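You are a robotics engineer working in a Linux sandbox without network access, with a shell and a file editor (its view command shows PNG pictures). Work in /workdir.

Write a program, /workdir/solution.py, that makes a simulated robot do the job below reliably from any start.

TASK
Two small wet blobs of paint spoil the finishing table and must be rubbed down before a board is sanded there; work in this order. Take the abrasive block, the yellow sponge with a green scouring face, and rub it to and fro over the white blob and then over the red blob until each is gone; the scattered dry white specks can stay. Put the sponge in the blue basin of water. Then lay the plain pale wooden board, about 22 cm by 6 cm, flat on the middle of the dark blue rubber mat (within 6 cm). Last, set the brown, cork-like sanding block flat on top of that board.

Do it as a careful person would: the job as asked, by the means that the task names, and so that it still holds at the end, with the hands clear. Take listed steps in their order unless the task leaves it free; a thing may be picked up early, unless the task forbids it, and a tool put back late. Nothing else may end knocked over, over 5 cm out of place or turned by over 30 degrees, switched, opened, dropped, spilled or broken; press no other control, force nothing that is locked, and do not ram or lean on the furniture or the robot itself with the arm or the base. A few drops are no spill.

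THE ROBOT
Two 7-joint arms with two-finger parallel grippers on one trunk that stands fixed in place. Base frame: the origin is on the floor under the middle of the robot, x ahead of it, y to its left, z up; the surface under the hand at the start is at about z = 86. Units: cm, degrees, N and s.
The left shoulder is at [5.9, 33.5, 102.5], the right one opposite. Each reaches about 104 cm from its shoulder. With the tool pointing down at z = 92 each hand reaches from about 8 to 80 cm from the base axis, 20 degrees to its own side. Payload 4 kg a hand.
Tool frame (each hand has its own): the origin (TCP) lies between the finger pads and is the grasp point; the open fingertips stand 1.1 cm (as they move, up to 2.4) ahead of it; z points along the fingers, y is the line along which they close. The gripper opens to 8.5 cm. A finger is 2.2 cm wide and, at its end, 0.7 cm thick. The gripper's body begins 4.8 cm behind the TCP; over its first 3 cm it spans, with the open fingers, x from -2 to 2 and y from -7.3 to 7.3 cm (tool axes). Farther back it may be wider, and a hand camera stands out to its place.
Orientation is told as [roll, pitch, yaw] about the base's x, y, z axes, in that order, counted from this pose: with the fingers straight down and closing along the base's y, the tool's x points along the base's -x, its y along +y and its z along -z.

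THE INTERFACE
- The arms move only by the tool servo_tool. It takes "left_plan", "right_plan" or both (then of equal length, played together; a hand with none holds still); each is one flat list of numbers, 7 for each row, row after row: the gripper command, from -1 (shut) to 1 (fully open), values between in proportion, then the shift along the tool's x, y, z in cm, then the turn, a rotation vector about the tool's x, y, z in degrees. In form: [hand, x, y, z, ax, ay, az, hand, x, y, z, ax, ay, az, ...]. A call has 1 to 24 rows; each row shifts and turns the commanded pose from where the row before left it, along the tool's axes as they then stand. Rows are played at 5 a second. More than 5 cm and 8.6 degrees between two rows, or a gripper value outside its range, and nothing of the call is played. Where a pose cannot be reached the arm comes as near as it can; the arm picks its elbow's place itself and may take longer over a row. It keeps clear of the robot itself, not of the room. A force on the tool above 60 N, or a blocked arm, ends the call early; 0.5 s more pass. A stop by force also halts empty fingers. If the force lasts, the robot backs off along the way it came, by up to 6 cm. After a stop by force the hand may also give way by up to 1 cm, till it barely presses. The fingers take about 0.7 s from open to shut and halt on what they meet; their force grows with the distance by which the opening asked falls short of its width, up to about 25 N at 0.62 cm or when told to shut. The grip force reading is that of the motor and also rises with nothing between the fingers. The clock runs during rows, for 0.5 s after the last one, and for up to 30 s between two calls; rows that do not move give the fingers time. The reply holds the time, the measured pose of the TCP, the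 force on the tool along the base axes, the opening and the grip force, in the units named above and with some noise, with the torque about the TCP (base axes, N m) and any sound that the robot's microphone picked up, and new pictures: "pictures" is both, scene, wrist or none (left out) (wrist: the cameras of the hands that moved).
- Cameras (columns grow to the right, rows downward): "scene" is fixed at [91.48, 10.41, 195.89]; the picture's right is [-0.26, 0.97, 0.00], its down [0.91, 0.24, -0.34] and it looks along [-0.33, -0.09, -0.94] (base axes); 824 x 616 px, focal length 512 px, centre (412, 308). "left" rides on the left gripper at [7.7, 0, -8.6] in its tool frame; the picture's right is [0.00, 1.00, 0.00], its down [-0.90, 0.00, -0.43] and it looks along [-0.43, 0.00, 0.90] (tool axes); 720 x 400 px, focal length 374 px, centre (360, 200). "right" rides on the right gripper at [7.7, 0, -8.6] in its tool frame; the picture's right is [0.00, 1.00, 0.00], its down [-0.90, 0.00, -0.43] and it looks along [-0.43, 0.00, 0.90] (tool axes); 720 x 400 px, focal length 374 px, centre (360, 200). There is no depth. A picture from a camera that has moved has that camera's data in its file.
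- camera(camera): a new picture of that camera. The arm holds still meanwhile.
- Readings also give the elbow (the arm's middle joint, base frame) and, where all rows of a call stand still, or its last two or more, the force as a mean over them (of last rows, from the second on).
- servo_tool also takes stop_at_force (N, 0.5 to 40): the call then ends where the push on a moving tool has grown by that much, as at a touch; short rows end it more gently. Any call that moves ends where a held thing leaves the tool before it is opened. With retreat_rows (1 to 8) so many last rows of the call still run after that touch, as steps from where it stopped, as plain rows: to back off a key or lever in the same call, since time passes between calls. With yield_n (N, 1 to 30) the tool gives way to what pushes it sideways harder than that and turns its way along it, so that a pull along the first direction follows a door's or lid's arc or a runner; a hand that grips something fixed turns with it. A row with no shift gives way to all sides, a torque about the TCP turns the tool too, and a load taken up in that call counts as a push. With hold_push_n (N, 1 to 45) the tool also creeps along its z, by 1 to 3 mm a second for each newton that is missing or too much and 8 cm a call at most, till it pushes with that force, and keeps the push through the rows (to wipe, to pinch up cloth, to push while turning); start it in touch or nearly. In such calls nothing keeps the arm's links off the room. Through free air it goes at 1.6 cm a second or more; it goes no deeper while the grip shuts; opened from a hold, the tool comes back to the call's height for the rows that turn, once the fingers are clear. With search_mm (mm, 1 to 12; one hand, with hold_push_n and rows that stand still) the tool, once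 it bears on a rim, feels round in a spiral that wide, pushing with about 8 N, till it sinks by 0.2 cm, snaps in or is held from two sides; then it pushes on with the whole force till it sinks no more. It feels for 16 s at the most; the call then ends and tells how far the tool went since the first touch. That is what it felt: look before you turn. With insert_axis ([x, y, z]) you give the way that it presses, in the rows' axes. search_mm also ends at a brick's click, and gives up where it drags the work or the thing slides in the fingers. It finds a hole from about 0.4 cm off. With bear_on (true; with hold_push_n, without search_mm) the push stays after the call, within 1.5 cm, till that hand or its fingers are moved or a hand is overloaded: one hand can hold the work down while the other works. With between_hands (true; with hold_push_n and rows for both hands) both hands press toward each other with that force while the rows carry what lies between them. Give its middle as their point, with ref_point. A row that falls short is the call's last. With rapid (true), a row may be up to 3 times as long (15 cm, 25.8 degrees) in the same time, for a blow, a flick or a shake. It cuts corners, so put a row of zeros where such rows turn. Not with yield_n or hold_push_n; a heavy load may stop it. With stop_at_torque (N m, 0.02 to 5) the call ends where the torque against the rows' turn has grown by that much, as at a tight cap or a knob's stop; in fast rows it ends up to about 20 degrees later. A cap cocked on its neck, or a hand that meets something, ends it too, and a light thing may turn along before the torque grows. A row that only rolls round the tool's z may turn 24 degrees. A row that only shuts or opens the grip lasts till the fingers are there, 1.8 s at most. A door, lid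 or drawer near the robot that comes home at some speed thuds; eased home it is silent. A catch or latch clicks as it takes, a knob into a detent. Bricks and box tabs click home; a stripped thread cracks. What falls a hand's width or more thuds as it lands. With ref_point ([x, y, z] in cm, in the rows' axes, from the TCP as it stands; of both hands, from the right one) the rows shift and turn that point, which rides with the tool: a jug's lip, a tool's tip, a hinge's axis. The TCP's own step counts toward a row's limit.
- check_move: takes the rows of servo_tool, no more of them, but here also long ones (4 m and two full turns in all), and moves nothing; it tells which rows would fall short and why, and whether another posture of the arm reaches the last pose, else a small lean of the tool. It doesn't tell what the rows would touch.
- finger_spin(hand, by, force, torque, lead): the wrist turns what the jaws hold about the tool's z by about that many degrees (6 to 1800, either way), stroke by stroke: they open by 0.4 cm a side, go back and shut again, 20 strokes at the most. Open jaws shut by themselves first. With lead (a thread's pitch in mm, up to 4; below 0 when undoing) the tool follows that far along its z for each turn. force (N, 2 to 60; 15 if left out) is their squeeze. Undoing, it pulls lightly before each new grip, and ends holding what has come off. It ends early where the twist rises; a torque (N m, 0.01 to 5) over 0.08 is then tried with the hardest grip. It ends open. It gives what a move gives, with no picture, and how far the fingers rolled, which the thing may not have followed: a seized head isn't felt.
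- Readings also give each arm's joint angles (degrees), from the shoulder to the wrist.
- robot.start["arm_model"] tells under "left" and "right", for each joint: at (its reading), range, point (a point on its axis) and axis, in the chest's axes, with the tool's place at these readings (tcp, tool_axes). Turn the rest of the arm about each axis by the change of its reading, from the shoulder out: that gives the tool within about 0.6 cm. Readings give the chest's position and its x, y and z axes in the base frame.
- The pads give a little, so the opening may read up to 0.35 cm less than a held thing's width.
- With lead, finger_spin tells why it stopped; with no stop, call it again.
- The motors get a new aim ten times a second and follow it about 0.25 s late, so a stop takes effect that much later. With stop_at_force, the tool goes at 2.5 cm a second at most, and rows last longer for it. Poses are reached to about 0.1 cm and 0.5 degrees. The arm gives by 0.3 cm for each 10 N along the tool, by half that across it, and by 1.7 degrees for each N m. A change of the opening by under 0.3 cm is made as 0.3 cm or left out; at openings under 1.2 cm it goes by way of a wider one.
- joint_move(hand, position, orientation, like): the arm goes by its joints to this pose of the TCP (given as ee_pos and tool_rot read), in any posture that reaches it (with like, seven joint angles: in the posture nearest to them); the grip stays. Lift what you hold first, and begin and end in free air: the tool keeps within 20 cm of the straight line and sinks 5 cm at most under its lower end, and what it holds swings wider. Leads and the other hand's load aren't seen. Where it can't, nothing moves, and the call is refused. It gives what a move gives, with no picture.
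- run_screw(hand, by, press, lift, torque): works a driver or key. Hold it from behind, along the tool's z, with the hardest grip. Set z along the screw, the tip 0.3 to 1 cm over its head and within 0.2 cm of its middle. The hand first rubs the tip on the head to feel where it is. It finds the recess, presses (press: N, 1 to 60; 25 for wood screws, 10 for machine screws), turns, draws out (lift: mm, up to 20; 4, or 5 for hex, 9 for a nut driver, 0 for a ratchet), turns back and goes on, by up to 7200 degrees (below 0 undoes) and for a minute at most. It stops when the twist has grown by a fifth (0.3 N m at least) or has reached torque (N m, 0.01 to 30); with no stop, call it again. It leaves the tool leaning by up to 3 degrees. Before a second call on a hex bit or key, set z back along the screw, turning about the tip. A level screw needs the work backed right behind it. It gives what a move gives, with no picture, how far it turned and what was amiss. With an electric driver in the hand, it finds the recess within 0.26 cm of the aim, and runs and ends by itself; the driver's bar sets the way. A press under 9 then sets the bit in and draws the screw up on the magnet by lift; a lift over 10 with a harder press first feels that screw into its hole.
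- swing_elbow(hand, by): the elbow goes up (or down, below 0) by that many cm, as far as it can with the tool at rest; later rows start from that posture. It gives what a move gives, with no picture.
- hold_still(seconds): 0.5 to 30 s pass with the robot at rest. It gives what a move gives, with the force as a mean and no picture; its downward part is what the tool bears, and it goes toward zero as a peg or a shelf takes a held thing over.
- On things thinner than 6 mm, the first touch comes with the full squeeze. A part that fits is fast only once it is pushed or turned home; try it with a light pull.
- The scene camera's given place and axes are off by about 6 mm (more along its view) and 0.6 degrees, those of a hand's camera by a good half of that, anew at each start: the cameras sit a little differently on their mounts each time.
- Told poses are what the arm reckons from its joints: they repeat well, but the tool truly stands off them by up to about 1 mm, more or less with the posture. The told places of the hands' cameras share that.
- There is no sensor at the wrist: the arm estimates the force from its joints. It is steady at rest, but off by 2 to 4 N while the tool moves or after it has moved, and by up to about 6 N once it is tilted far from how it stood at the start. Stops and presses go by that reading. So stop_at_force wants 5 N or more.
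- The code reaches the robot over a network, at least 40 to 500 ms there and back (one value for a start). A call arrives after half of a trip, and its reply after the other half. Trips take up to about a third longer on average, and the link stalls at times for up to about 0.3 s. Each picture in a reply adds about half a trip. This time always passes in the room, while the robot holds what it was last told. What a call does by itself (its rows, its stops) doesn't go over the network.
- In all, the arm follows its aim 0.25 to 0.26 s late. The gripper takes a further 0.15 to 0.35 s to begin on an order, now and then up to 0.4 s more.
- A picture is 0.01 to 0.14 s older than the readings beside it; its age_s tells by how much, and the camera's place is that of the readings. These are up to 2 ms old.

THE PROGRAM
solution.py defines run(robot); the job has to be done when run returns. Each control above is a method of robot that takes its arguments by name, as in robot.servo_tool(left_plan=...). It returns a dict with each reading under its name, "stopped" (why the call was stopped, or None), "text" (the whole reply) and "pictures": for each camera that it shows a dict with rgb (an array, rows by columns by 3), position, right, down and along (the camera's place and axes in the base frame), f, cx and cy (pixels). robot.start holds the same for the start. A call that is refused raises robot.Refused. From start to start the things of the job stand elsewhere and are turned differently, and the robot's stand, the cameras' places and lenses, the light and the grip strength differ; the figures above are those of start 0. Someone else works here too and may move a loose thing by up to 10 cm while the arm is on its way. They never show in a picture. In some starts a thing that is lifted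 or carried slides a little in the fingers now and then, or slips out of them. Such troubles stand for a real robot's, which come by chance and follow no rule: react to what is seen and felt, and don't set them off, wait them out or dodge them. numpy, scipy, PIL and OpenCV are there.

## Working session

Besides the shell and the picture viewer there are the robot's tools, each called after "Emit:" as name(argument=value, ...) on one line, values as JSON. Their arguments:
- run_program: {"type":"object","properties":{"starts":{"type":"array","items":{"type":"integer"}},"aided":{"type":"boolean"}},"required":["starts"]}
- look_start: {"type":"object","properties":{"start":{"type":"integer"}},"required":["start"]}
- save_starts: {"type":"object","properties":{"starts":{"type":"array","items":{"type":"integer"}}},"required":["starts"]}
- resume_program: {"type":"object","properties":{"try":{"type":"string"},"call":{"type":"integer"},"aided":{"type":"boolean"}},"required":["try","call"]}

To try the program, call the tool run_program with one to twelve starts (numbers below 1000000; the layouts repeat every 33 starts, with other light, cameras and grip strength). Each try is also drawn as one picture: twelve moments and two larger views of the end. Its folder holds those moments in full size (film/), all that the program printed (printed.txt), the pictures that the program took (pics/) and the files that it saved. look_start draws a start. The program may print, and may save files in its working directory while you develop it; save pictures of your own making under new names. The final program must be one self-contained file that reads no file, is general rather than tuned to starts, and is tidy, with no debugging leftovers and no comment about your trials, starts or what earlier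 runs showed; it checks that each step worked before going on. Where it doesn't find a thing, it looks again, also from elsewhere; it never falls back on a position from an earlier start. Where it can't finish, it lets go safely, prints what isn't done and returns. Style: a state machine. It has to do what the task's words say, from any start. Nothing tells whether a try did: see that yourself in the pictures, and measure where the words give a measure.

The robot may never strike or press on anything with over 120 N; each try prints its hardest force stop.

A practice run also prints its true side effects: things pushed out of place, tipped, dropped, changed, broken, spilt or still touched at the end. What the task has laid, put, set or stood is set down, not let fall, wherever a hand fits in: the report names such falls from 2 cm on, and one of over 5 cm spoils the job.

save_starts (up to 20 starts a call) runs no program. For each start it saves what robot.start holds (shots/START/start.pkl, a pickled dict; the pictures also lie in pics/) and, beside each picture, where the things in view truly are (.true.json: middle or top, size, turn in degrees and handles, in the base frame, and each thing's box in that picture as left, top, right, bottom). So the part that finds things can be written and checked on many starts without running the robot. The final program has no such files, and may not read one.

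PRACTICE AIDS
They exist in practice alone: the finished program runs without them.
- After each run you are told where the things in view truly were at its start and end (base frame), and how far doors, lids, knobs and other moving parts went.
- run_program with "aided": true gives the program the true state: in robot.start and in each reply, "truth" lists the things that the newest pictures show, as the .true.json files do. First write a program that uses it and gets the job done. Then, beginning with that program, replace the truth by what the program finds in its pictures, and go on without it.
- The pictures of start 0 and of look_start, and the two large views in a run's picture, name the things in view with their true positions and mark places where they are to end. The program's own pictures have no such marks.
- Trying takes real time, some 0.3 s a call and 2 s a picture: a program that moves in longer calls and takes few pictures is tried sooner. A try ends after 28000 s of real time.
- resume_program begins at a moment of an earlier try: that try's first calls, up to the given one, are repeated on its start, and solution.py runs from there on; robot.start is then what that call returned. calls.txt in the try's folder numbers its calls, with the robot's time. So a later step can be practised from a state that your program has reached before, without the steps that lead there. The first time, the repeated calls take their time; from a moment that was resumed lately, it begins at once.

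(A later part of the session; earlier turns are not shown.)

View /workdir/view/a.png

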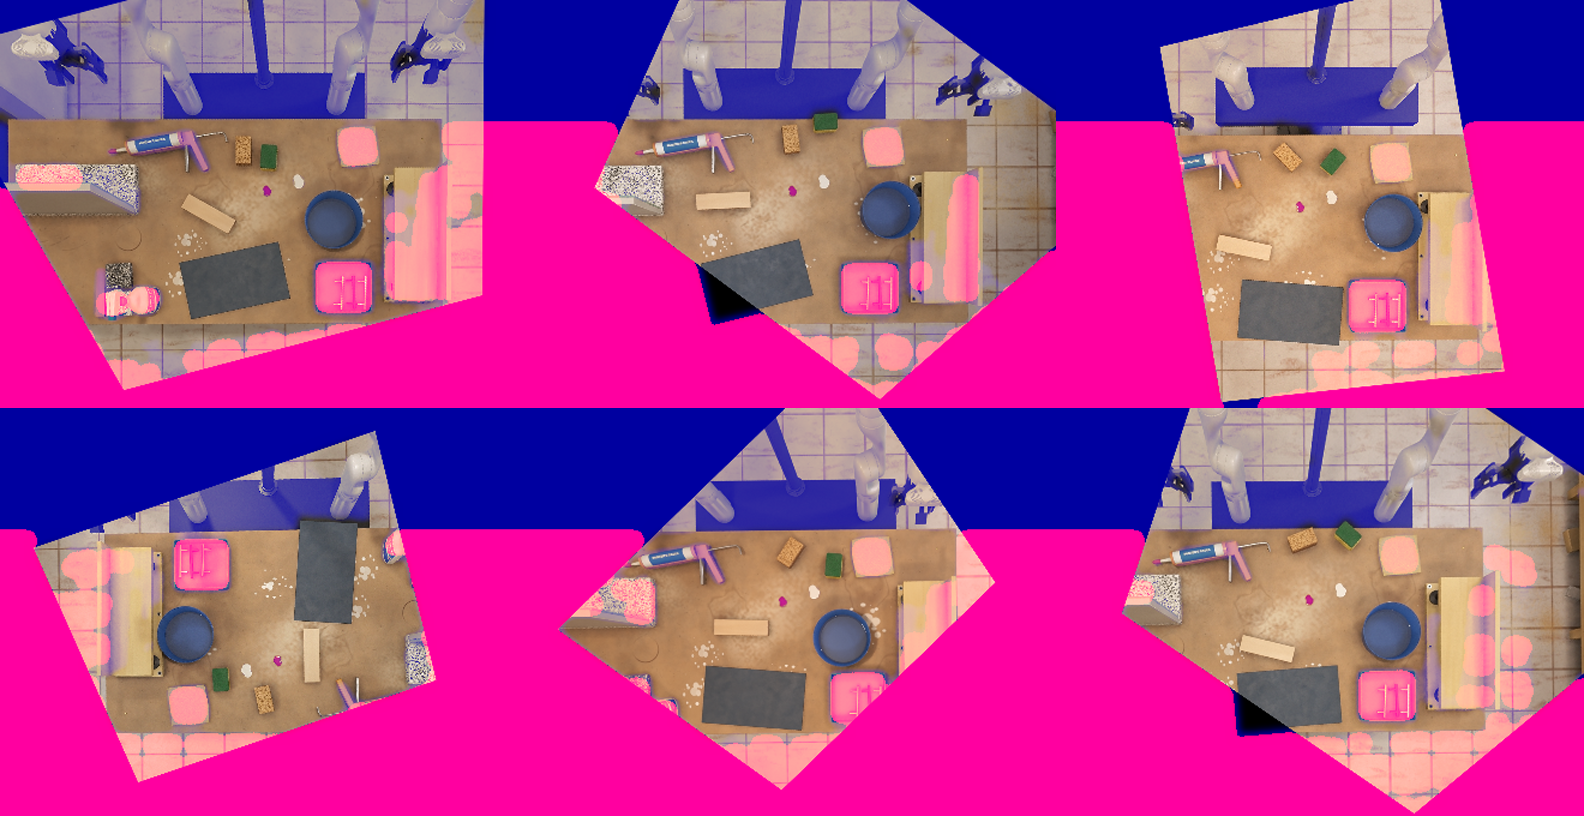

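```bash
cd /workdir && wc -l src/*.py && cat src/p1_vision.py
```

```text
  408 src/p1_vision.py
  261 src/p2_plan.py
  182 src/p3_body.py
  632 src/p4_job.py
 1483 total
"""Rub two paint blobs away with a sponge, put the sponge in the basin, lay a board on the
mat and set a sanding block on the board.  Units: cm, degrees, N, in the base frame.

A *place* is (x, y, yaw) of a thing that lies flat.  A tool *pose* is (x, y, z, heading, tilt):
the hand camera's side faces `heading`, and the fingers lean that way by `tilt`.
"""
from collections import Counter, namedtuple

import cv2
import numpy as np
from scipy.spatial.transform import Rotation

TABLE = 86.0
HANDS = ("left", "right")
WORK_AREA = (12.0, 122.0, -70.0, 70.0)
TABLE_COLOUR = np.array([4.93, 0.25, -0.31])


class Trouble(Exception):
    """A step did not work; the state machine decides what follows."""


def wrap(angle, period=360.0):
    return (angle + period / 2) % period - period / 2


def axes(yaw):
    """Unit vectors along and across a direction on the table."""
    c, s = np.cos(np.radians(yaw)), np.sin(np.radians(yaw))
    return np.stack([c, s], -1), np.stack([-s, c], -1)


def spread(place, local):
    """Points given along and across one or many places, as table points."""
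    place = np.asarray(place, float)[..., None, :]
    along, across = axes(place[..., 2])
    return place[..., :2] + local[:, :1] * along + local[:, 1:2] * across


def lattice(*values):
    return np.stack(np.meshgrid(*values, indexing="ij"), -1).reshape(-1, len(values))


def at_height(xy, z):
    xy = np.asarray(xy, float)
    return np.concatenate([xy, np.broadcast_to(z, xy.shape[:-1])[..., None]], -1)


def distance(a, b):
    return float(np.hypot(a[0] - b[0], a[1] - b[1]))


def square(middle, half):
    return middle[0] - half, middle[0] + half, middle[1] - half, middle[1] + half


def ramp(value, zero, one):
    return np.clip((value - zero) / (one - zero), 0, 1)


# ---------------------------------------------------------------- seeing

class Camera:
    """One picture, and the part of it that the robot and its load leave free."""

    def __init__(self, picture):
        self.rgb = np.asarray(picture["rgb"], np.float32)
        self.position = np.asarray(picture["position"], float)
        self.frame = np.array([picture["right"], picture["down"], picture["along"]], float)
        self.focal = picture["f"]
        self.centre = np.array([picture["cx"], picture["cy"]], float) - 0.5
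        self.free = np.ones(self.rgb.shape[:2], np.uint8)
        self.tone = np.zeros(3, np.float32)
        self.is_close = self.position[2] < TABLE + 60

    def project(self, points):
        local = (points - self.position) @ self.frame.T
        return self.centre + self.focal * local[..., :2] / np.maximum(local[..., 2:], 0.5)

    def hide(self, points):
        hull = cv2.convexHull(np.round(self.project(points)).astype(np.int32))
        cv2.fillConvexPoly(self.free, hull, 0)

    def top_view(self, area, z, cell):
        return TopView(self, area, z, cell)

    def balance(self, reference=None):
        """Evens out brightness and colour cast by the bare table, as a reference view shows it if given."""
        view = self.top_view((22, 105, -50, 50), TABLE, 0.5)
        bare, wanted = view.seen & view.brown(0.1), TABLE_COLOUR
        if reference is not None:
            bare &= reference.seen & reference.brown()
            wanted = reference.colours()[bare]
        if bare.sum() > 300:
            change = np.median(wanted - view.colours()[bare], axis=0)
            self.tone = self.tone + change.astype(np.float32)
        return self.top_view((22, 105, -50, 50), TABLE, 0.5)


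class TopView:
    """A picture redrawn from straight above on the level z, in logarithmic colour."""

    def __init__(self, camera, area, z, cell):
        self.origin, self.cell = np.array([area[0], area[2]]), cell
        self.eye = camera.position - [0, 0, z]
        xs, ys = np.arange(area[0], area[1], cell), np.arange(area[2], area[3], cell)
        self.xy = lattice(xs, ys).reshape(len(xs), len(ys), 2)
        pixels = camera.project(at_height(self.xy, z)).astype(np.float32)
        self.seen = cv2.remap(camera.free, pixels, None, cv2.INTER_NEAREST) > 0
        rgb = cv2.remap(camera.rgb, pixels, None, cv2.INTER_LINEAR, borderMode=cv2.BORDER_REPLICATE)
        red, green, blue = cv2.split(np.log(rgb + 4))
        self.light, self.red, self.blue = np.array([green, red - green, blue - green]) + camera.tone[:, None, None]

    def colours(self):
        return np.stack([self.light, self.red, self.blue], -1)

    def smooth(self, image, sigma):
        return cv2.GaussianBlur(image.astype(np.float32), (0, 0), sigma / self.cell)

    def sample(self, image, xy):
        """The image's values at table points; zero outside the view."""
        index = ((xy - self.origin) / self.cell)[..., ::-1].astype(np.float32)
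        flat = index.reshape(-1, 2)
        padded = np.concatenate([flat, np.zeros((-len(flat) % 1024, 2), np.float32)])
        values = cv2.remap(image.astype(np.float32), padded.reshape(-1, 1024, 2), None, cv2.INTER_LINEAR)
        return values.reshape(len(padded), -1)[:len(flat)].reshape(index.shape[:-1] + image.shape[2:])

    def disc(self, radius):
        size = 2 * max(1, round(radius / self.cell)) + 1
        return cv2.getStructuringElement(cv2.MORPH_ELLIPSE, (size, size))

    def background(self, image, size):
        """The local median of an image, over what is in view."""
        typical = np.median(image[self.seen]) if self.seen.any() else 0.0
        coded = np.clip(np.where(self.seen, image - typical, 0) * 120 + 128.5, 0, 255).astype(np.uint8)
        return (cv2.medianBlur(coded, 2 * round(size / self.cell / 2) + 1) - 128.0) / 120 + typical

    def brown(self, slack=0.0):
        """Where the colour is that of the table top, lit or shaded."""
        red, blue = self.smooth(self.red, 0.2), self.smooth(self.blue, 0.2)
        return (abs(red - 0.235) < 0.145 + slack) & (abs(blue + 0.3) < 0.18 + slack) & (red + blue > -0.2)


# Each look gives two images: how much a point is like the thing, and a measure that drops
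# by about one across the thing's outline.

def green_look(view):
    like = ramp(view.red, 0.0, -0.3) * ramp(view.blue, -0.1, -0.25)
    return like, like


def yellow_look(view):
    like = ramp(view.blue, -0.5, -0.75) * ramp(view.red, 0.36, 0.28) * ramp(view.red, -0.1, 0.0)
    return like, like


def basin_look(view):
    like = ramp(view.blue - view.red, 0.15, 0.4) * ramp(view.blue, 0.05, 0.2)
    return view.smooth(ramp(view.blue - view.red, 0.05, 0.25), 1.0), like


def mat_look(view):
    tint = view.blue - view.red
    like = ramp(tint, -0.25, -0.08) * ramp(tint, 0.45, 0.3) * ramp(view.red, -0.25, -0.15)
    like *= ramp(view.light, 5.1, 4.9) * ramp(view.light, 3.5, 3.9)
    return like, like


def grain(view):
    fine = np.abs(view.light - view.smooth(view.light, 0.35))
    return cv2.medianBlur(view.smooth(fine, 0.2), 5)


def board_look(view):
    red, blue = view.smooth(view.red, 0.15), view.smooth(view.blue, 0.15)
    pale = ramp(red, 0.04, 0.09) * ramp(red, 0.36, 0.29) * ramp(red + blue, -0.24, -0.17)
    pale *= ramp(blue, -0.08, -0.14)
    return pale * ramp(view.light, 4.5, 4.85), (view.light + view.blue * 0.5 * pale) / 0.14 - 3 * (1 - pale)


def cork_look(view):
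    red, blue = view.smooth(view.red, 0.25), view.smooth(view.blue, 0.25)
    tan = ramp(red - blue, 0.5, 0.64) * ramp(red, 0.52, 0.42) * ramp(red, 0.12, 0.2)
    return tan * ramp(grain(view), 0.018, 0.04), np.clip(view.red - view.blue, 0.3, 0.9) / 0.2


Thing = namedtuple("Thing", "name length width height corner looks")
SPONGE = Thing("sponge", 8.9, 6.0, 3.2, 0.8, (green_look, yellow_look))
BASIN = Thing("basin", 22.2, 22.2, 8.1, 11.1, (basin_look,))
BOARD = Thing("board", 22.0, 6.4, 1.9, 0.0, (board_look,))
MAT = Thing("mat", 42.0, 24.0, 0.4, 0.0, (mat_look,))
BLOCK = Thing("sanding block", 11.0, 6.2, 3.0, 0.0, (cork_look,))
SIDES_LIKE_TOP = (cork_look, yellow_look)


def gap_to(thing, place, xy):
    """Signed distance of table points from the thing's outline."""
    along, across = axes(place[2])
    offset = xy - np.asarray(place[:2])
    u = np.abs(offset @ along) - thing.length / 2 + thing.corner
    v = np.abs(offset @ across) - thing.width / 2 + thing.corner
    return np.hypot(np.maximum(u, 0), np.maximum(v, 0)) + np.minimum(np.maximum(u, v), 0) - thing.corner


def is_round(thing):
    return 2 * thing.corner >= thing.width


def box_corners(thing, place, base, margin=0.0):
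    signs = lattice([-1, 1], [-1, 1])
    xy = spread(place, signs * [thing.length / 2 + margin, thing.width / 2 + margin])
    return np.concatenate([at_height(xy, base - margin), at_height(xy, base + thing.height + margin)])


def outline(thing, count):
    """Points of the outline and their outward normals, `count` on each of four sides."""
    if is_round(thing):
        normals = axes((np.arange(4 * count) + 0.5) * 90 / count - 45)[0]
        return normals * thing.corner, normals
    half = np.array([thing.length, thing.width]) / 2
    normals = np.repeat([[1.0, 0], [0, 1], [-1, 0], [0, -1]], count, axis=0)
    slide = np.tile(np.linspace(-1, 1, count), 4)[:, None] * np.abs(normals[:, ::-1])
    return normals * half + slide * (half - thing.corner - 0.5), normals


class OutlineFit:
    """Fits a thing's known top face to a top view."""

    def __init__(self, view, thing, look):
        self.view, self.thing = view, thing
        self.like, self.measure = look(view)
        self.depth = thing.height if look in SIDES_LIKE_TOP else 0.0
        self.inner = lattice(np.linspace(-0.36, 0.36, 6) * thing.length,
                             np.linspace(-0.3, 0.3, 3) * thing.width)

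    def mean_seen(self, values, seen):
        return (values * seen).sum(-1) / np.maximum(seen.sum(-1), 1)

    def fill(self, places):
        points = spread(places, self.inner)
        seen = self.view.sample(self.view.seen, points) > 0.99
        return self.mean_seen(self.view.sample(self.like, points), seen) * (seen.mean(-1) > (0.1 if is_round(self.thing) else 0.3))

    def contrast(self, places, reach, count):
        """Contrast across each of the four sides, and the share of each that is in view."""
        view = self.view
        points, normals = outline(self.thing, count)
        edge = spread(places, points)
        outward = spread(places, points + reach * normals) - edge
        to_foot = (view.eye[:2] - edge) * self.depth / (view.eye[2] + self.depth)
        edge += to_foot * ((to_foot * outward).sum(-1, keepdims=True) > 0)
        inside, outside = edge - outward, edge + outward
        measure = view.smooth(self.measure, reach / 2)
        drop = np.tanh(1.5 * (view.sample(measure, inside) - view.sample(measure, outside)))
        seen = np.minimum(view.sample(view.seen, inside), view.sample(view.seen, outside)) > 0.99
        drop, seen = drop.reshape(-1, 4, count), seen.reshape(-1, 4, count)
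        return self.mean_seen(drop, seen), seen.mean(-1)

    def quality(self, places, reach, count=7):
        drop, seen = self.contrast(places, reach, count)
        counted = seen > 0.25
        fixed = counted.sum(-1) >= (2 if is_round(self.thing) else 3)
        weakest = np.where(counted, drop, 1).min(-1)
        score = (0.65 * self.mean_seen(drop, counted) + 0.35 * weakest) * (0.7 + 0.3 * seen.mean(-1))
        return score * fixed * ramp(self.fill(places), 0.25, 0.7)

    def sharpen(self, place, step):
        """Climbs to the place at which the outline is sharpest."""
        lever = np.degrees(2 / self.thing.length)
        moves = lattice(*[np.arange(-2, 3) / 2] * 3) * [1, 1, lever]
        while step > self.view.cell / 4:
            places = place + moves * step
            drop, seen = self.contrast(places, max(step, 1.5 * self.view.cell), 16)
            place = places[np.argmax((drop * np.minimum(seen, 0.5)).sum(-1))]
            step *= 0.6
        return place

    def best(self, near=None, within=np.inf):
        """The best place, anywhere or near a given one, and its quality."""
        view, thing = self.view, self.thing
        step = min(thing.width / 7, 2.0)
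        stride = max(1, round(step / view.cell))
        core = view.smooth(self.like * view.seen + 0.5 * ~view.seen, thing.width / 5)
        centres = view.xy[::stride, ::stride][core[::stride, ::stride] > 0.4]
        if near is not None:
            centres = centres[np.linalg.norm(centres - near[:2], axis=1) < within]
        if not len(centres):
            return None, 0.0
        turns = 1 if is_round(thing) else int(1.1 * thing.length / step) + 4
        found = []
        for yaw in np.arange(turns) * 180 / turns:
            places = at_height(centres, yaw)
            score = self.quality(places, step)
            found.append((score.max(), places[score.argmax()]))
        found.sort(key=lambda entry: -entry[0])
        places = np.array([self.sharpen(place, step) for _, place in found[:3]])
        score = self.quality(places, max(0.5, step / 2), 12)
        return places[score.argmax()], float(score.max())


def find_thing(camera, thing, near=None, within=14.0, base=TABLE, least=0.42):
    """The thing's place in a picture, anywhere or about a given place; None if it is not seen."""
    area, cell = WORK_AREA, 0.25
    if near is not None:
        area, cell = square(near, within + thing.length / 2 + 2), 0.15
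    view = camera.top_view(area, base + thing.height, cell if thing.width < 10 else 0.4)
    for look in thing.looks:
        place, quality = OutlineFit(view, thing, look).best(near, within)
        if quality > least:
            return place
    return None


def crisp_edges(colours, seen):
    """How crisp a step lies between the columns of an image, from 0 to 1; and where that is known."""
    across = np.array([[0.3, 0, 0, -0.5, -0.5, 0, 0.5, 0.5, 0, 0, -0.3]], np.float32)
    step = np.linalg.norm(cv2.blur(cv2.filter2D(colours, -1, across), (1, 15)), axis=-1)
    return step / (step + 0.025), cv2.erode(seen.astype(np.uint8), np.ones((15, 11), np.uint8))


def trace_edges(camera, thing, near, base):
    """The place of a plain thing close to an expected one, by its straight edges; shadows are too soft to count."""
    cell, play = 0.1, 25
    half = np.round(np.array([thing.length, thing.width]) / 2 / cell).astype(int)
    view = camera.top_view(square(near, thing.length / 2 + 5), base + thing.height, cell)
    ticks = [np.arange(-size, size + 1) * cell for size in half + play + 8]
    middle = np.s_[half[0] + 8:-half[0] - 8, half[1] + 8:-half[1] - 8]
    offsets = lattice(*ticks).reshape(len(ticks[0]), -1, 2)[middle]
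    best, best_score = None, 0.0
    for yaw in near[2] + np.arange(-8, 8.1, 0.5):
        points = spread([*near[:2], yaw], lattice(*ticks)).reshape(len(ticks[0]), -1, 2)
        colours, seen = view.sample(view.colours(), points), view.sample(view.seen, points) > 0.99
        sides = []
        for axis, turned in enumerate((lambda image: image, lambda image: image.swapaxes(0, 1).copy())):
            crisp, known = crisp_edges(turned(colours), turned(seen))
            evidence = cv2.blur((crisp - 0.52) * known, (1, 2 * half[axis] - 9))
            sides += [turned(np.roll(evidence, way * half[1 - axis], 1))[middle] for way in (-1, 1)]
        score = 2 * (sides[0] + sides[1]) + sides[2] + sides[3] - 0.01 * np.linalg.norm(offsets, axis=-1)
        score *= (np.minimum(sides[0], sides[1]) > 0.08) & (np.minimum(sides[2], sides[3]) > -0.04)
        at = np.unravel_index(score.argmax(), score.shape)
        if score[at] > best_score:
            best, best_score = np.array([*spread([*near[:2], yaw], offsets[at][None])[0], yaw]), score[at]
    return best


def white_paint(view, size):
    """Where the table is whiter than it is within `size` round about."""
    tint = view.red - view.blue
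    paler = view.background(tint, size) - tint
    brighter = view.light - view.background(view.light, size)
    return view.seen & (paler > 0.15) & (brighter > 0.0) & (paler + brighter > 0.27) & (tint > -0.15)


def red_paint(view, size):
    """Where the table is redder than it is within `size` round about."""
    redder = view.red - view.background(view.red, size)
    bluer = view.blue - view.background(view.blue, size)
    return view.seen & (redder > 0.17) & (redder + 2 * bluer > 0.15)


PAINTS = {"white": white_paint, "red": red_paint}


def find_blob(camera, paint, near=None, within=5.0):
    """The middle of a wet blob: a plump patch of paint, alone on bare table."""
    area, cell = (WORK_AREA, 0.2) if near is None else (square(near, within + 10), 0.1)
    view = camera.top_view(area, TABLE, cell)
    mask = cv2.morphologyEx(paint(view, 14).astype(np.uint8), cv2.MORPH_CLOSE, view.disc(0.2))
    labels = cv2.connectedComponents(cv2.morphologyEx(mask, cv2.MORPH_OPEN, view.disc(0.2)))[1]
    bare = view.brown() & (mask == 0)
    best, best_score = None, 0.4
    for contour in cv2.findContours(mask, cv2.RETR_EXTERNAL, cv2.CHAIN_APPROX_SIMPLE)[0]:
        hull = cv2.convexHull(contour)
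        narrow, wide = sorted(np.array(cv2.minAreaRect(hull)[1]) * cell + cell)
        if narrow < 2.0 or wide > 8.0:
            continue
        patch = cv2.fillConvexPoly(np.zeros_like(mask), hull, 1)
        middle = view.xy[patch > 0].mean(0)
        rim, ring, round_about = (cv2.dilate(patch, view.disc(r)) > 0 for r in (0.6, 2.2, 5.0))
        if near is not None and distance(middle, near) > within or not view.seen[rim].all():
            continue
        specks = np.count_nonzero(np.unique(labels[round_about & ~rim]))
        score = (bare[ring & ~rim & view.seen].mean() ** 4 * ramp(narrow, 1.9, 3.2)
                 * ramp(narrow / wide, 0.3, 0.55) / (1 + 0.3 * specks))
        if paint is white_paint:
            tint = np.median((view.red - view.blue)[patch > 0])
            score *= ramp(mask[patch > 0].mean(), 0.6, 0.88) * ramp(tint, 0.38, 0.26)
        if score > best_score:
            best, best_score = middle, score
    return best


def paint_left(camera, paint, middle):
    """Table points about `middle` that carry the paint; None if the spot is hidden."""
    view = camera.top_view(square(middle, 13), TABLE, 0.07)
    radius = np.linalg.norm(view.xy - middle, axis=-1)
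    if view.seen[radius < 3].mean() < 0.9:
        return None
    mask = paint(view, 9)
    solid = cv2.blur(mask.astype(np.float32), (3, 3)) > 0.4
    return view.xy[mask & solid & (radius < 11)]


def sponge_in_basin(camera, basin):
    view = camera.top_view(square(basin, 11), TABLE + 4, 0.25)
    inside = view.seen & (gap_to(BASIN, basin, view.xy) < -2.5)
    sponge = (view.smooth(view.blue, 0.3) < -0.1) & (view.smooth(view.red, 0.3) < 0.2)
    return (inside & sponge).sum() * view.cell ** 2 > 15
```

```bash
cd /workdir && cat src/p2_plan.py
```

```text
# ---------------------------------------------------------------- planning

OPEN = 8.5
SPONGE_SQUEEZE = 3.6
HAND_LENGTH = 31.0
TALLEST = 28.0
SAFE_HEIGHT = TABLE + TALLEST + 4
LOW_CARRY, HIGH_CARRY = 4.3, 10.3

# Balls (x, y, z, radius) in the tool frame that roughly fill the open hand and its camera.
HAND_BALLS = np.array([[0, 4.8, -0.5, 1.1], [0, -4.8, -0.5, 1.1], [0, 5.5, -5.5, 1.9], [0, -5.5, -5.5, 1.9],
                       [0, 0, -10, 4.0], [0, 0, -17, 4.7], [0, 0, -24, 4.7], [0, 0, -HAND_LENGTH, 6.0],
                       [7.7, 2.5, -10, 2.5], [7.7, -2.5, -10, 2.5]])
TRUNK_BALLS = np.array([[0, 0, z, 4.0] for z in range(80, 171, 8)])


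def tool_axes(poses):
    """The tool's axes, as columns, for one or many poses."""
    poses = np.asarray(poses, float)
    (ahead, left), tilt = axes(poses[..., 3]), np.radians(poses[..., 4])
    c, s = np.cos(tilt), np.sin(tilt)
    return np.stack([at_height(ahead * c[..., None], s), at_height(-left, 0.0),
                     at_height(ahead * s[..., None], -c)], -1)


def pose_with(point, at, heading, tilt):
    """The pose in which a base-frame point lies at `at` in the tool frame."""
    pose = np.array([*point, heading, tilt], float)
    pose[:3] -= tool_axes(pose) @ at
    return pose


def raised(pose, by):
    return pose + [0, 0, by, 0, 0]


def tip_reach(opening):
    return float(np.interp(opening, [0, 3.7, 4.6, 6.4, OPEN], [2.4, 2.25, 2.15, 1.7, 1.1]))


def tip_depth(opening, tilt):
    """How far the fingertips stand below the TCP."""
    return tip_reach(opening) * np.cos(np.radians(tilt)) + 1.15 * np.sin(np.radians(tilt))


def grip_pose(thing, xy, base, heading, tilt):
    """The pose that grips a thing whose middle is at xy and whose underside is at `base`."""
    opening = SPONGE_SQUEEZE if thing is SPONGE else thing.width
    tips_above = {BOARD: 0.25, BLOCK: 0.5, SPONGE: 0.9}[thing]
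    behind = (tip_reach(opening) - 1.2) * np.sin(np.radians(tilt))
    xy = np.asarray(xy[:2]) - behind * axes(heading)[0]
    return np.array([*xy, base + tips_above + tip_depth(opening, tilt), heading, tilt])


def look_pose(thing, xy, base, heading, tilt):
    """The pose from which the empty hand's camera looks squarely at a thing."""
    return pose_with([*xy[:2], base + thing.height], [-2.5, 0, 14.5], heading, tilt)


class Arm:
    """An arm's kinematics, for many postures at once."""

    def __init__(self, start, hand):
        model = start["arm_model"][hand]
        chest, origin = np.array(start["chest axes"]).T, np.array(start["chest position"])
        self.at, self.limits = np.radians(model["at"]), np.radians(model["range"]).T
        self.points = np.array(model["point"]) @ chest.T + origin
        self.spins = np.array(model["axis"]) @ chest.T
        self.spins /= np.linalg.norm(self.spins, axis=1, keepdims=True)
        self.cross = np.array([np.cross(np.eye(3), spin) for spin in self.spins])
        self.tcp, self.tool = chest @ model["tcp"] + origin, chest @ np.array(model["tool_axes"]).T
        self.shoulder = self.points[1]
        self.post = np.array([[*self.points[0, :2], self.shoulder[2] - drop, 6.0] for drop in (0, 9, 18)])

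    def forward(self, joints):
        """TCP, tool axes, and the point and axis of each joint."""
        turn, shift = np.tile(np.eye(3), (len(joints), 1, 1)), np.zeros((len(joints), 3))
        points, spins = np.empty((2, len(joints), 7, 3))
        for i, cross in enumerate(self.cross):
            points[:, i], spins[:, i] = turn @ self.points[i] + shift, turn @ self.spins[i]
            angle = (joints[:, i] - self.at[i])[:, None, None]
            turn = turn @ (np.eye(3) + np.sin(angle) * cross + (1 - np.cos(angle)) * (cross @ cross))
            shift = points[:, i] - turn @ self.points[i]
        return turn @ self.tcp + shift, turn @ self.tool, points, spins

    def step(self, joints, poses, free=1.0, damping=1.0):
        """The least joint motion toward the poses, as the servo makes it, and the error before it."""
        tcp, tool, points, spins = self.forward(joints)
        twist = Rotation.from_matrix(tool_axes(poses) @ tool.transpose(0, 2, 1)).as_rotvec()
        error = np.concatenate([poses[:, :3] - tcp, 30 * twist], 1)
        rates = np.concatenate([np.cross(spins, tcp[:, None] - points), 30 * spins], 2) * np.reshape(free, (-1, 1))
        square_rates = rates.transpose(0, 2, 1) @ rates + damping * np.eye(6)
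        change = (rates @ np.linalg.solve(square_rates, error[..., None]))[..., 0]
        change /= np.maximum(1, np.abs(change).max(1, keepdims=True) / 0.5)
        return joints + change, np.linalg.norm(error, axis=1)

    def postures(self, poses):
        """Elbow-up postures for each pose: several elbow swings, with the wrist either way."""
        swings = np.radians([-60, -30, 0, 30, 60])
        poses = np.repeat(poses, len(swings), axis=0)
        out = self.wrist(poses) - self.shoulder
        joints = np.tile(np.radians([0, 30, 0, 90, 0, 55, 0]), (len(poses), 1))
        joints[:, 0] = np.arctan2(out[:, 1], out[:, 0]) * np.sign(self.spins[0, 2])
        joints[:, 2] = np.resize(swings, len(poses))
        for i in range(24):
            joints, _ = self.step(joints, poses, [1, 1, i > 19, 1, 1, 1, 1], 20.0 if i < 12 else 1.0)
        flipped = joints * [1, 1, 1, 1, 1, -1, 1] + np.radians([0, 0, 0, 0, 180, 0, 180])
        return wrap(np.stack([joints, flipped], 1), 2 * np.pi).reshape(-1, 2 * len(swings), 7)

    def wrist(self, poses):
        return poses[..., :3] - HAND_LENGTH * tool_axes(poses)[..., 2]

    def drawn_in(self, pose, reach=68.0):
        """A free-air pose, moved toward the shoulder until the arm reaches it with ease."""
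        out = self.wrist(pose) - self.shoulder
        level = np.hypot(*out[:2])
        excess = max(0.0, level - np.sqrt(max(reach ** 2 - out[2] ** 2, 0.0)))
        return pose - np.array([*out[:2] * excess / level, 0, 0, 0])

    def overhead(self, pose):
        """The pose at a safe height from which a lower one is entered."""
        return self.drawn_in(raised(pose, max(0.0, SAFE_HEIGHT - pose[2])))

    def balls(self, joints):
        """Balls that fill the arm from the upper arm to the palm."""
        tcp, _, points, _ = self.forward(joints)
        shoulder, elbow, wrist = points[:, 1], points[:, 3], points[:, 5]
        centres = [(shoulder + elbow) / 2, elbow, (elbow + wrist) / 2, wrist,
                   0.35 * tcp + 0.65 * wrist, 0.75 * tcp + 0.25 * wrist]
        return at_height(np.stack(centres, 1), np.array([5.5, 6.5, 5.0, 6.5, 5.0, 7.0]))


class Room:
    """What the arm has to keep clear of: the known things, and all else that is not bare table.

    Slender clutter counts as low.  Bulky clutter, and what is out of view, may be tall.
    """

    def __init__(self, camera, things):
        self.things, self.eye = things, camera.position
        self.view = view = camera.top_view((-30, 140, -110, 110), TABLE, 0.5)
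        clutter = ~view.brown() | ~view.seen
        for thing, place in things:
            corners = self.on_table(box_corners(thing, place, TABLE, 1.5))
            pixels = np.round((corners - view.origin) / view.cell)[:, ::-1].astype(np.int32)
            clutter &= cv2.fillConvexPoly(np.ones(clutter.shape, np.uint8), cv2.convexHull(pixels), 0) > 0
        clutter = cv2.morphologyEx(clutter.astype(np.uint8), cv2.MORPH_OPEN, view.disc(1.0))
        self.clutter = view.smooth(cv2.dilate(clutter, view.disc(1.5)), 1.5)
        clutter = cv2.morphologyEx(clutter, cv2.MORPH_CLOSE, view.disc(1.0)) * (view.xy[..., 0] > 20)
        bulky = cv2.morphologyEx(clutter, cv2.MORPH_OPEN, view.disc(4.5))
        self.to_bulky = cv2.distanceTransform(1 - bulky, cv2.DIST_L2, 5) * view.cell

    def on_table(self, points):
        """Where the scene camera sees the table behind these points."""
        stretch = (self.eye[2] - TABLE) / np.maximum(self.eye[2] - points[..., 2:], 1)
        return self.eye[:2] + (points[..., :2] - self.eye[:2]) * stretch

    def risk(self, balls, ignore=()):
        """How likely each ball is to meet something."""
        view, foot, radius = self.view, balls[..., :2], balls[..., 3]
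        height = balls[..., 2] - radius - TABLE
        risk = view.sample(self.clutter, self.on_table(balls[..., :3])) * ramp(height, 24, 0) ** 3
        behind = self.on_table(at_height(foot, TABLE + height))
        gap = np.maximum(view.sample(self.to_bulky, foot), view.sample(self.to_bulky, behind)) - radius
        risk = risk + 3 * ramp(np.maximum(gap, height - TALLEST), 3.0, -3.0) ** 2
        for thing, place in self.things:
            if thing not in ignore:
                gap = gap_to(thing, place, foot)
                gap = (np.abs(gap + 0.3) - 0.3 if thing is BASIN else gap) - radius
                risk = risk + 2 * ramp(np.maximum(gap, 1.5 * (height - thing.height)), 2.0, -1.5) ** 2
        return risk


def waypoints(routes):
    """Poses closely spaced along routes of key poses; the first axis runs along the way."""
    way = [routes[:, 0]]
    for leg in range(routes.shape[1] - 1):
        change = routes[:, leg + 1] - routes[:, leg]
        count = max(np.linalg.norm(change[:, :3], axis=1).max() / 5, np.abs(change[:, 3:]).max() / 12, 1)
        way += [routes[:, leg] + share * change for share in np.linspace(0, 1, int(np.ceil(count)) + 1)[1:]]
    return np.array(way)


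def ball_gaps(balls, others):
    apart = np.linalg.norm(balls[..., None, :3] - others[..., None, :, :3], axis=-1)
    return (apart - balls[..., None, 3] - others[..., None, :, 3]).min((-1, -2))


class Planner:
    """Rates an arm's routes by playing them through on its model."""

    def __init__(self, arm, room, joints, other_arm):
        self.arm, self.room, self.joints = arm, room, joints
        self.fixed = np.concatenate([TRUNK_BALLS, other_arm])

    def clearance_cost(self, routes, load=None, loaded_from=0, ignore=()):
        """How close the hand, and its load from a key pose on, come to the things about."""
        way = waypoints(routes)
        centres = way[..., None, :3] + HAND_BALLS[:, :3] @ np.swapaxes(tool_axes(way), -1, -2)
        cost = self.room.risk(at_height(centres, HAND_BALLS[:, 3]), ignore).max(0).sum(-1)
        if load is not None:
            way = waypoints(routes[:, loaded_from:])
            rim = spread(way[..., [0, 1, 3]], outline(load, 2)[0])
            under = way[..., 2:3] - grip_pose(load, (0, 0), 0.0, 0.0, 0.0)[2]
            cost += self.room.risk(at_height(at_height(rim, under + 0.7), 0.7), ignore).max(0).sum(-1)
        return cost

    def posture_cost(self, joints):
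        arm = self.arm
        margin = np.degrees(np.minimum(joints - arm.limits[0], arm.limits[1] - joints))
        margin[:, 3] = np.minimum(margin[:, 3] + 8, np.degrees(joints[:, 3]) - 12)
        balls = arm.balls(joints)
        gap = np.minimum(ball_gaps(balls, self.fixed), ball_gaps(balls[:, 3:], arm.post))
        elbow = balls[:, 1, 2] - TABLE
        cost = 3 * ramp(margin, 24, 4) ** 2 @ np.ones(7) + 4 * ramp(gap, 9, 1) ** 2 + 2 * ramp(elbow, 34, 14) ** 2
        cost += self.room.risk(balls[:, :3]).sum(-1)
        return np.where((margin.min(1) < 3) | (gap < 1) | (elbow < 14), np.inf, cost)

    def motion_cost(self, routes, joints):
        """The cost of the postures on each route, beginning with the given ones."""
        cost = np.full(len(routes), np.inf)
        alive, worst, effort = np.arange(len(routes)), np.zeros(len(routes)), np.zeros(len(routes))
        for index, poses in enumerate(waypoints(routes)):
            before = joints
            for _ in range(3):
                joints, error = self.arm.step(joints, poses[alive])
            swing = np.degrees(np.abs(joints - before))
            effort += swing.sum(1) / 900
            now = self.posture_cost(joints) + 3 * ramp(swing.max(1), 14, 35) ** 2
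            worst = np.maximum(worst, now) if index else np.where(now < np.inf, now / 2, 10.0)
            keep = np.isfinite(worst) & (error < 0.6)
            alive, joints, worst, effort = alive[keep], joints[keep], worst[keep], effort[keep]
            if not len(alive):
                break
        cost[alive] = worst + effort
        return cost

    def rate_onward(self, routes, cost):
        """The total cost of routes that begin at the present pose."""
        return cost + self.motion_cost(routes, np.tile(self.joints, (len(routes), 1)))

    def rate_afresh(self, routes, cost, most=140):
        """The total cost of routes whose first posture is free, and the best such posture for each."""
        stretch = np.linalg.norm(self.arm.wrist(waypoints(routes)) - self.arm.shoulder, axis=-1)
        promise = cost + 3 * ramp(stretch.max(0), 69, 73) ** 2 + 3 * ramp(stretch.min(0), 36, 26) ** 2
        promise[(stretch.max(0) > 72.8) | (stretch.min(0) < 26)] = np.inf
        chosen = np.argsort(promise)[:min(most, np.isfinite(promise).sum())]
        total, first = np.full(len(routes), np.inf), np.zeros((len(routes), 7))
        if len(chosen):
            entries, which = np.unique(routes[chosen, 0], axis=0, return_inverse=True)
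            postures = self.arm.postures(entries)[which.ravel()]
            joints = postures.reshape(-1, 7)
            costs = self.motion_cost(np.repeat(routes[chosen], postures.shape[1], axis=0), joints)
            costs += np.degrees(np.abs(joints - self.joints)).sum(1) / 900
            costs[~np.isfinite(self.posture_cost(joints))] = np.inf
            costs = costs.reshape(len(chosen), -1)
            total[chosen] = cost[chosen] + costs.min(1)
            first[chosen] = postures[np.arange(len(chosen)), costs.argmin(1)]
        return total, first
```

```bash
cd /workdir && cat src/p3_body.py
```

```text
# ---------------------------------------------------------------- moving

class Lost(Trouble):
    """The held thing has left the hand."""


class Body:
    """The robot's calls, with the commanded pose and the load of each hand."""

    def __init__(self, robot):
        self.robot, self.reading = robot, dict(robot.start)
        self.arms = {hand: Arm(robot.start, hand) for hand in HANDS}
        self.opening, self.load = dict.fromkeys(HANDS, OPEN), dict.fromkeys(HANDS)
        self.pose, self.aim = {}, {}
        self.scene_offset, self.tones, self.table_view = np.zeros(3), {}, None
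        for hand in HANDS:
            self.take_bearings(hand)

    def call(self, control, **arguments):
        try:
            reply = getattr(self.robot, control)(**arguments)
        except self.robot.Refused as refusal:
            raise Trouble(f"{control} was refused: {refusal}") from refusal
        self.reading.update(reply)
        return reply

    def joints(self, hand):
        return np.radians(self.reading[f"{hand}_joint angles"])

    def measured(self, hand):
        turn = Rotation.from_euler("xyz", self.reading[f"{hand}_tool_rot"], degrees=True).as_matrix()
        return np.array(self.reading[f"{hand}_ee_pos"], float), turn * [-1, 1, -1]

    def take_bearings(self, hand):
        """Takes the measured pose for the commanded one."""
        position, tool = self.aim[hand] = self.measured(hand)
        heading, tilt = np.degrees(np.arctan2([tool[0, 1], tool[2, 0]], [-tool[1, 1], -tool[2, 2]]))
        self.pose[hand] = np.array([*position, heading, tilt])

    def aim_at(self, hand, pose):
        self.pose[hand] = np.array(pose, float)
        self.aim[hand] = self.pose[hand][:3], tool_axes(pose)

    def check_arrival(self, hand):
        (position, tool), (aim, aim_tool) = self.measured(hand), self.aim[hand]
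        turn = np.degrees(Rotation.from_matrix(tool.T @ aim_tool).magnitude())
        if np.linalg.norm(position - aim) > 1.3 or turn > 4:
            self.take_bearings(hand)
            raise Trouble(f"the {hand} hand fell short of its pose")

    def holds(self, hand, thing):
        opening, force = self.reading[f"{hand}_opening"], self.reading[f"{hand}_grip_force"]
        if thing is SPONGE:
            return force > 2.5 and opening < SPONGE_SQUEEZE + 1
        return force > 5 and abs(opening - thing.width) < 0.7

    def check_load(self, hand):
        thing = self.load[hand]
        if thing is not None and not self.holds(hand, thing):
            self.load[hand] = None
            raise Lost(f"the {thing.name} has left the hand")

    def play(self, hand, poses, **options):
        """One servo call through the poses; gives the reason if it was stopped."""
        rows = []
        for pose in poses:
            position, tool = self.aim[hand]
            turn = Rotation.from_matrix(tool.T @ tool_axes(pose)).as_rotvec(degrees=True)
            rows += [2 * self.opening[hand] / OPEN - 1, *tool.T @ (pose[:3] - position), *turn]
            self.aim_at(hand, pose)
        try:
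            return self.call("servo_tool", **{f"{hand}_plan": [float(v) for v in rows]}, **options)["stopped"]
        except Trouble:
            self.take_bearings(hand)
            raise

    def steps_to(self, hand, keys, pace):
        poses = [self.pose[hand]]
        for key in keys:
            start, change = poses[-1], key - poses[-1]
            count = max(np.linalg.norm(change[:3]) / pace, np.hypot(*change[3:]) / min(2.4 * pace, 7), 1)
            poses += [start + share * change for share in np.linspace(0, 1, int(np.ceil(count)) + 1)[1:]]
        return poses[1:]

    def glide(self, hand, *keys, pace=3.0):
        """Moves through key poses at `pace` cm a row."""
        poses = self.steps_to(hand, keys, pace)
        for first in range(0, len(poses), 24):
            stopped = self.play(hand, poses[first:first + 24])
            if stopped:
                self.take_bearings(hand)
            self.check_load(hand)
            if stopped:
                raise Trouble(stopped)
            self.check_arrival(hand)

    def lower(self, hand, z, force):
        """Goes slowly down to z or to a touch; gives the height of the touch, or None."""
        poses = self.steps_to(hand, [raised(self.pose[hand], z - self.pose[hand][2])], 0.35)
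        for first in range(0, len(poses), 24):
            stopped = self.play(hand, poses[first:first + 24], stop_at_force=force)
            if stopped:
                self.aim_at(hand, raised(self.pose[hand], self.measured(hand)[0][2] - self.pose[hand][2]))
            self.check_load(hand)
            if stopped:
                return self.pose[hand][2]
        return None

    def jump(self, hand, pose, joints):
        """Goes by the joints to a high pose, in the given posture."""
        orientation = Rotation.from_matrix(tool_axes(pose) * [-1, 1, -1]).as_euler("xyz", degrees=True)
        reply = self.call("joint_move", hand=hand, position=pose[:3].tolist(),
                          orientation=orientation.tolist(), like=np.degrees(joints).tolist())
        if reply["stopped"]:
            self.take_bearings(hand)
            raise Trouble(reply["stopped"])
        self.aim_at(hand, pose)
        self.check_arrival(hand)

    def set_opening(self, hand, opening):
        self.opening[hand] = opening
        self.play(hand, [self.pose[hand]] * 2)

    def release(self, hand, opening=OPEN):
        self.load[hand] = None
        self.set_opening(hand, opening)

    def upward_force(self, hand):
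        reply = self.call("hold_still", seconds=0.6)
        return reply.get(f"{hand}_mean force", reply[f"{hand}_wrist_force"])[2]

    def rise(self, hand):
        """Goes straight up out of what is about, then to a safe height."""
        pose = self.pose[hand]
        if pose[2] < SAFE_HEIGHT - 1:
            clear = raised(pose, np.clip(TABLE + 14 - pose[2], 0, 12))
            self.glide(hand, self.arms[hand].drawn_in(clear, 71.5), self.arms[hand].overhead(pose))

    def park(self, hand):
        """Takes the hand up and aside, out of the scene camera's and the other arm's way."""
        arm = self.arms[hand]
        pose = np.array([arm.shoulder[0] + 26, arm.shoulder[1] * 1.35, TABLE + 36, 0, 0])
        if np.linalg.norm(self.pose[hand][:3] - pose[:3]) > 2:
            self.rise(hand)
            postures = arm.postures(pose[None])[0]
            self.jump(hand, pose, postures[np.abs(postures[:, [2, 4, 6]]).sum(1).argmin()])

    def picture(self, name):
        """A new picture of the scene camera or of a hand's camera."""
        camera = Camera(self.call("camera", camera=name)["pictures"][name])
        if name == "scene":
            camera.position = camera.position + self.scene_offset
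        for hand in HANDS:
            for part in self.parts(hand, name == "scene") if name in (hand, "scene") else ():
                camera.hide(part)
        camera.tone = self.tones.get(name, camera.tone)
        view = camera.balance(self.table_view)
        self.tones[name] = camera.tone
        if self.table_view is None:
            self.table_view = view
        return camera

    def parts(self, hand, whole_arm):
        """Point sets whose hulls cover the fingers and the load, and the arm if asked for."""
        position, tool = self.measured(hand)
        half = self.reading[f"{hand}_opening"] / 2
        finger = np.concatenate([lattice([-1.5, 1.5], [half - 0.5, half + 1.3], [tip_reach(2 * half) + 0.4]),
                                 lattice([-2.4, 2.4], [half - 0.5, 8.0], [-3.0, -5.0])])
        parts = [position + (finger * [1, side, 1]) @ tool.T for side in (-1, 1)]
        thing, pose = self.load[hand], self.pose[hand]
        if thing is not None:
            held_at = grip_pose(thing, (0, 0), 0.0, pose[3], pose[4])
            parts.append(box_corners(thing, [*pose[:2] - held_at[:2], pose[3]], pose[2] - held_at[2], 0.6))
        if whole_arm:
            points = self.arms[hand].forward(self.joints(hand)[None])[2][0]
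            chain = [points[1], points[3], points[5], position - 9 * tool[:, 2],
                     position + tool @ [5.5, 0, -10]]
            ball = np.concatenate([np.eye(3), -np.eye(3), lattice(*[[-0.58, 0.58]] * 3)]) * 6.0
            parts += [np.concatenate([a + ball, b + ball]) for a, b in zip(chain, chain[1:])]
        return parts
```

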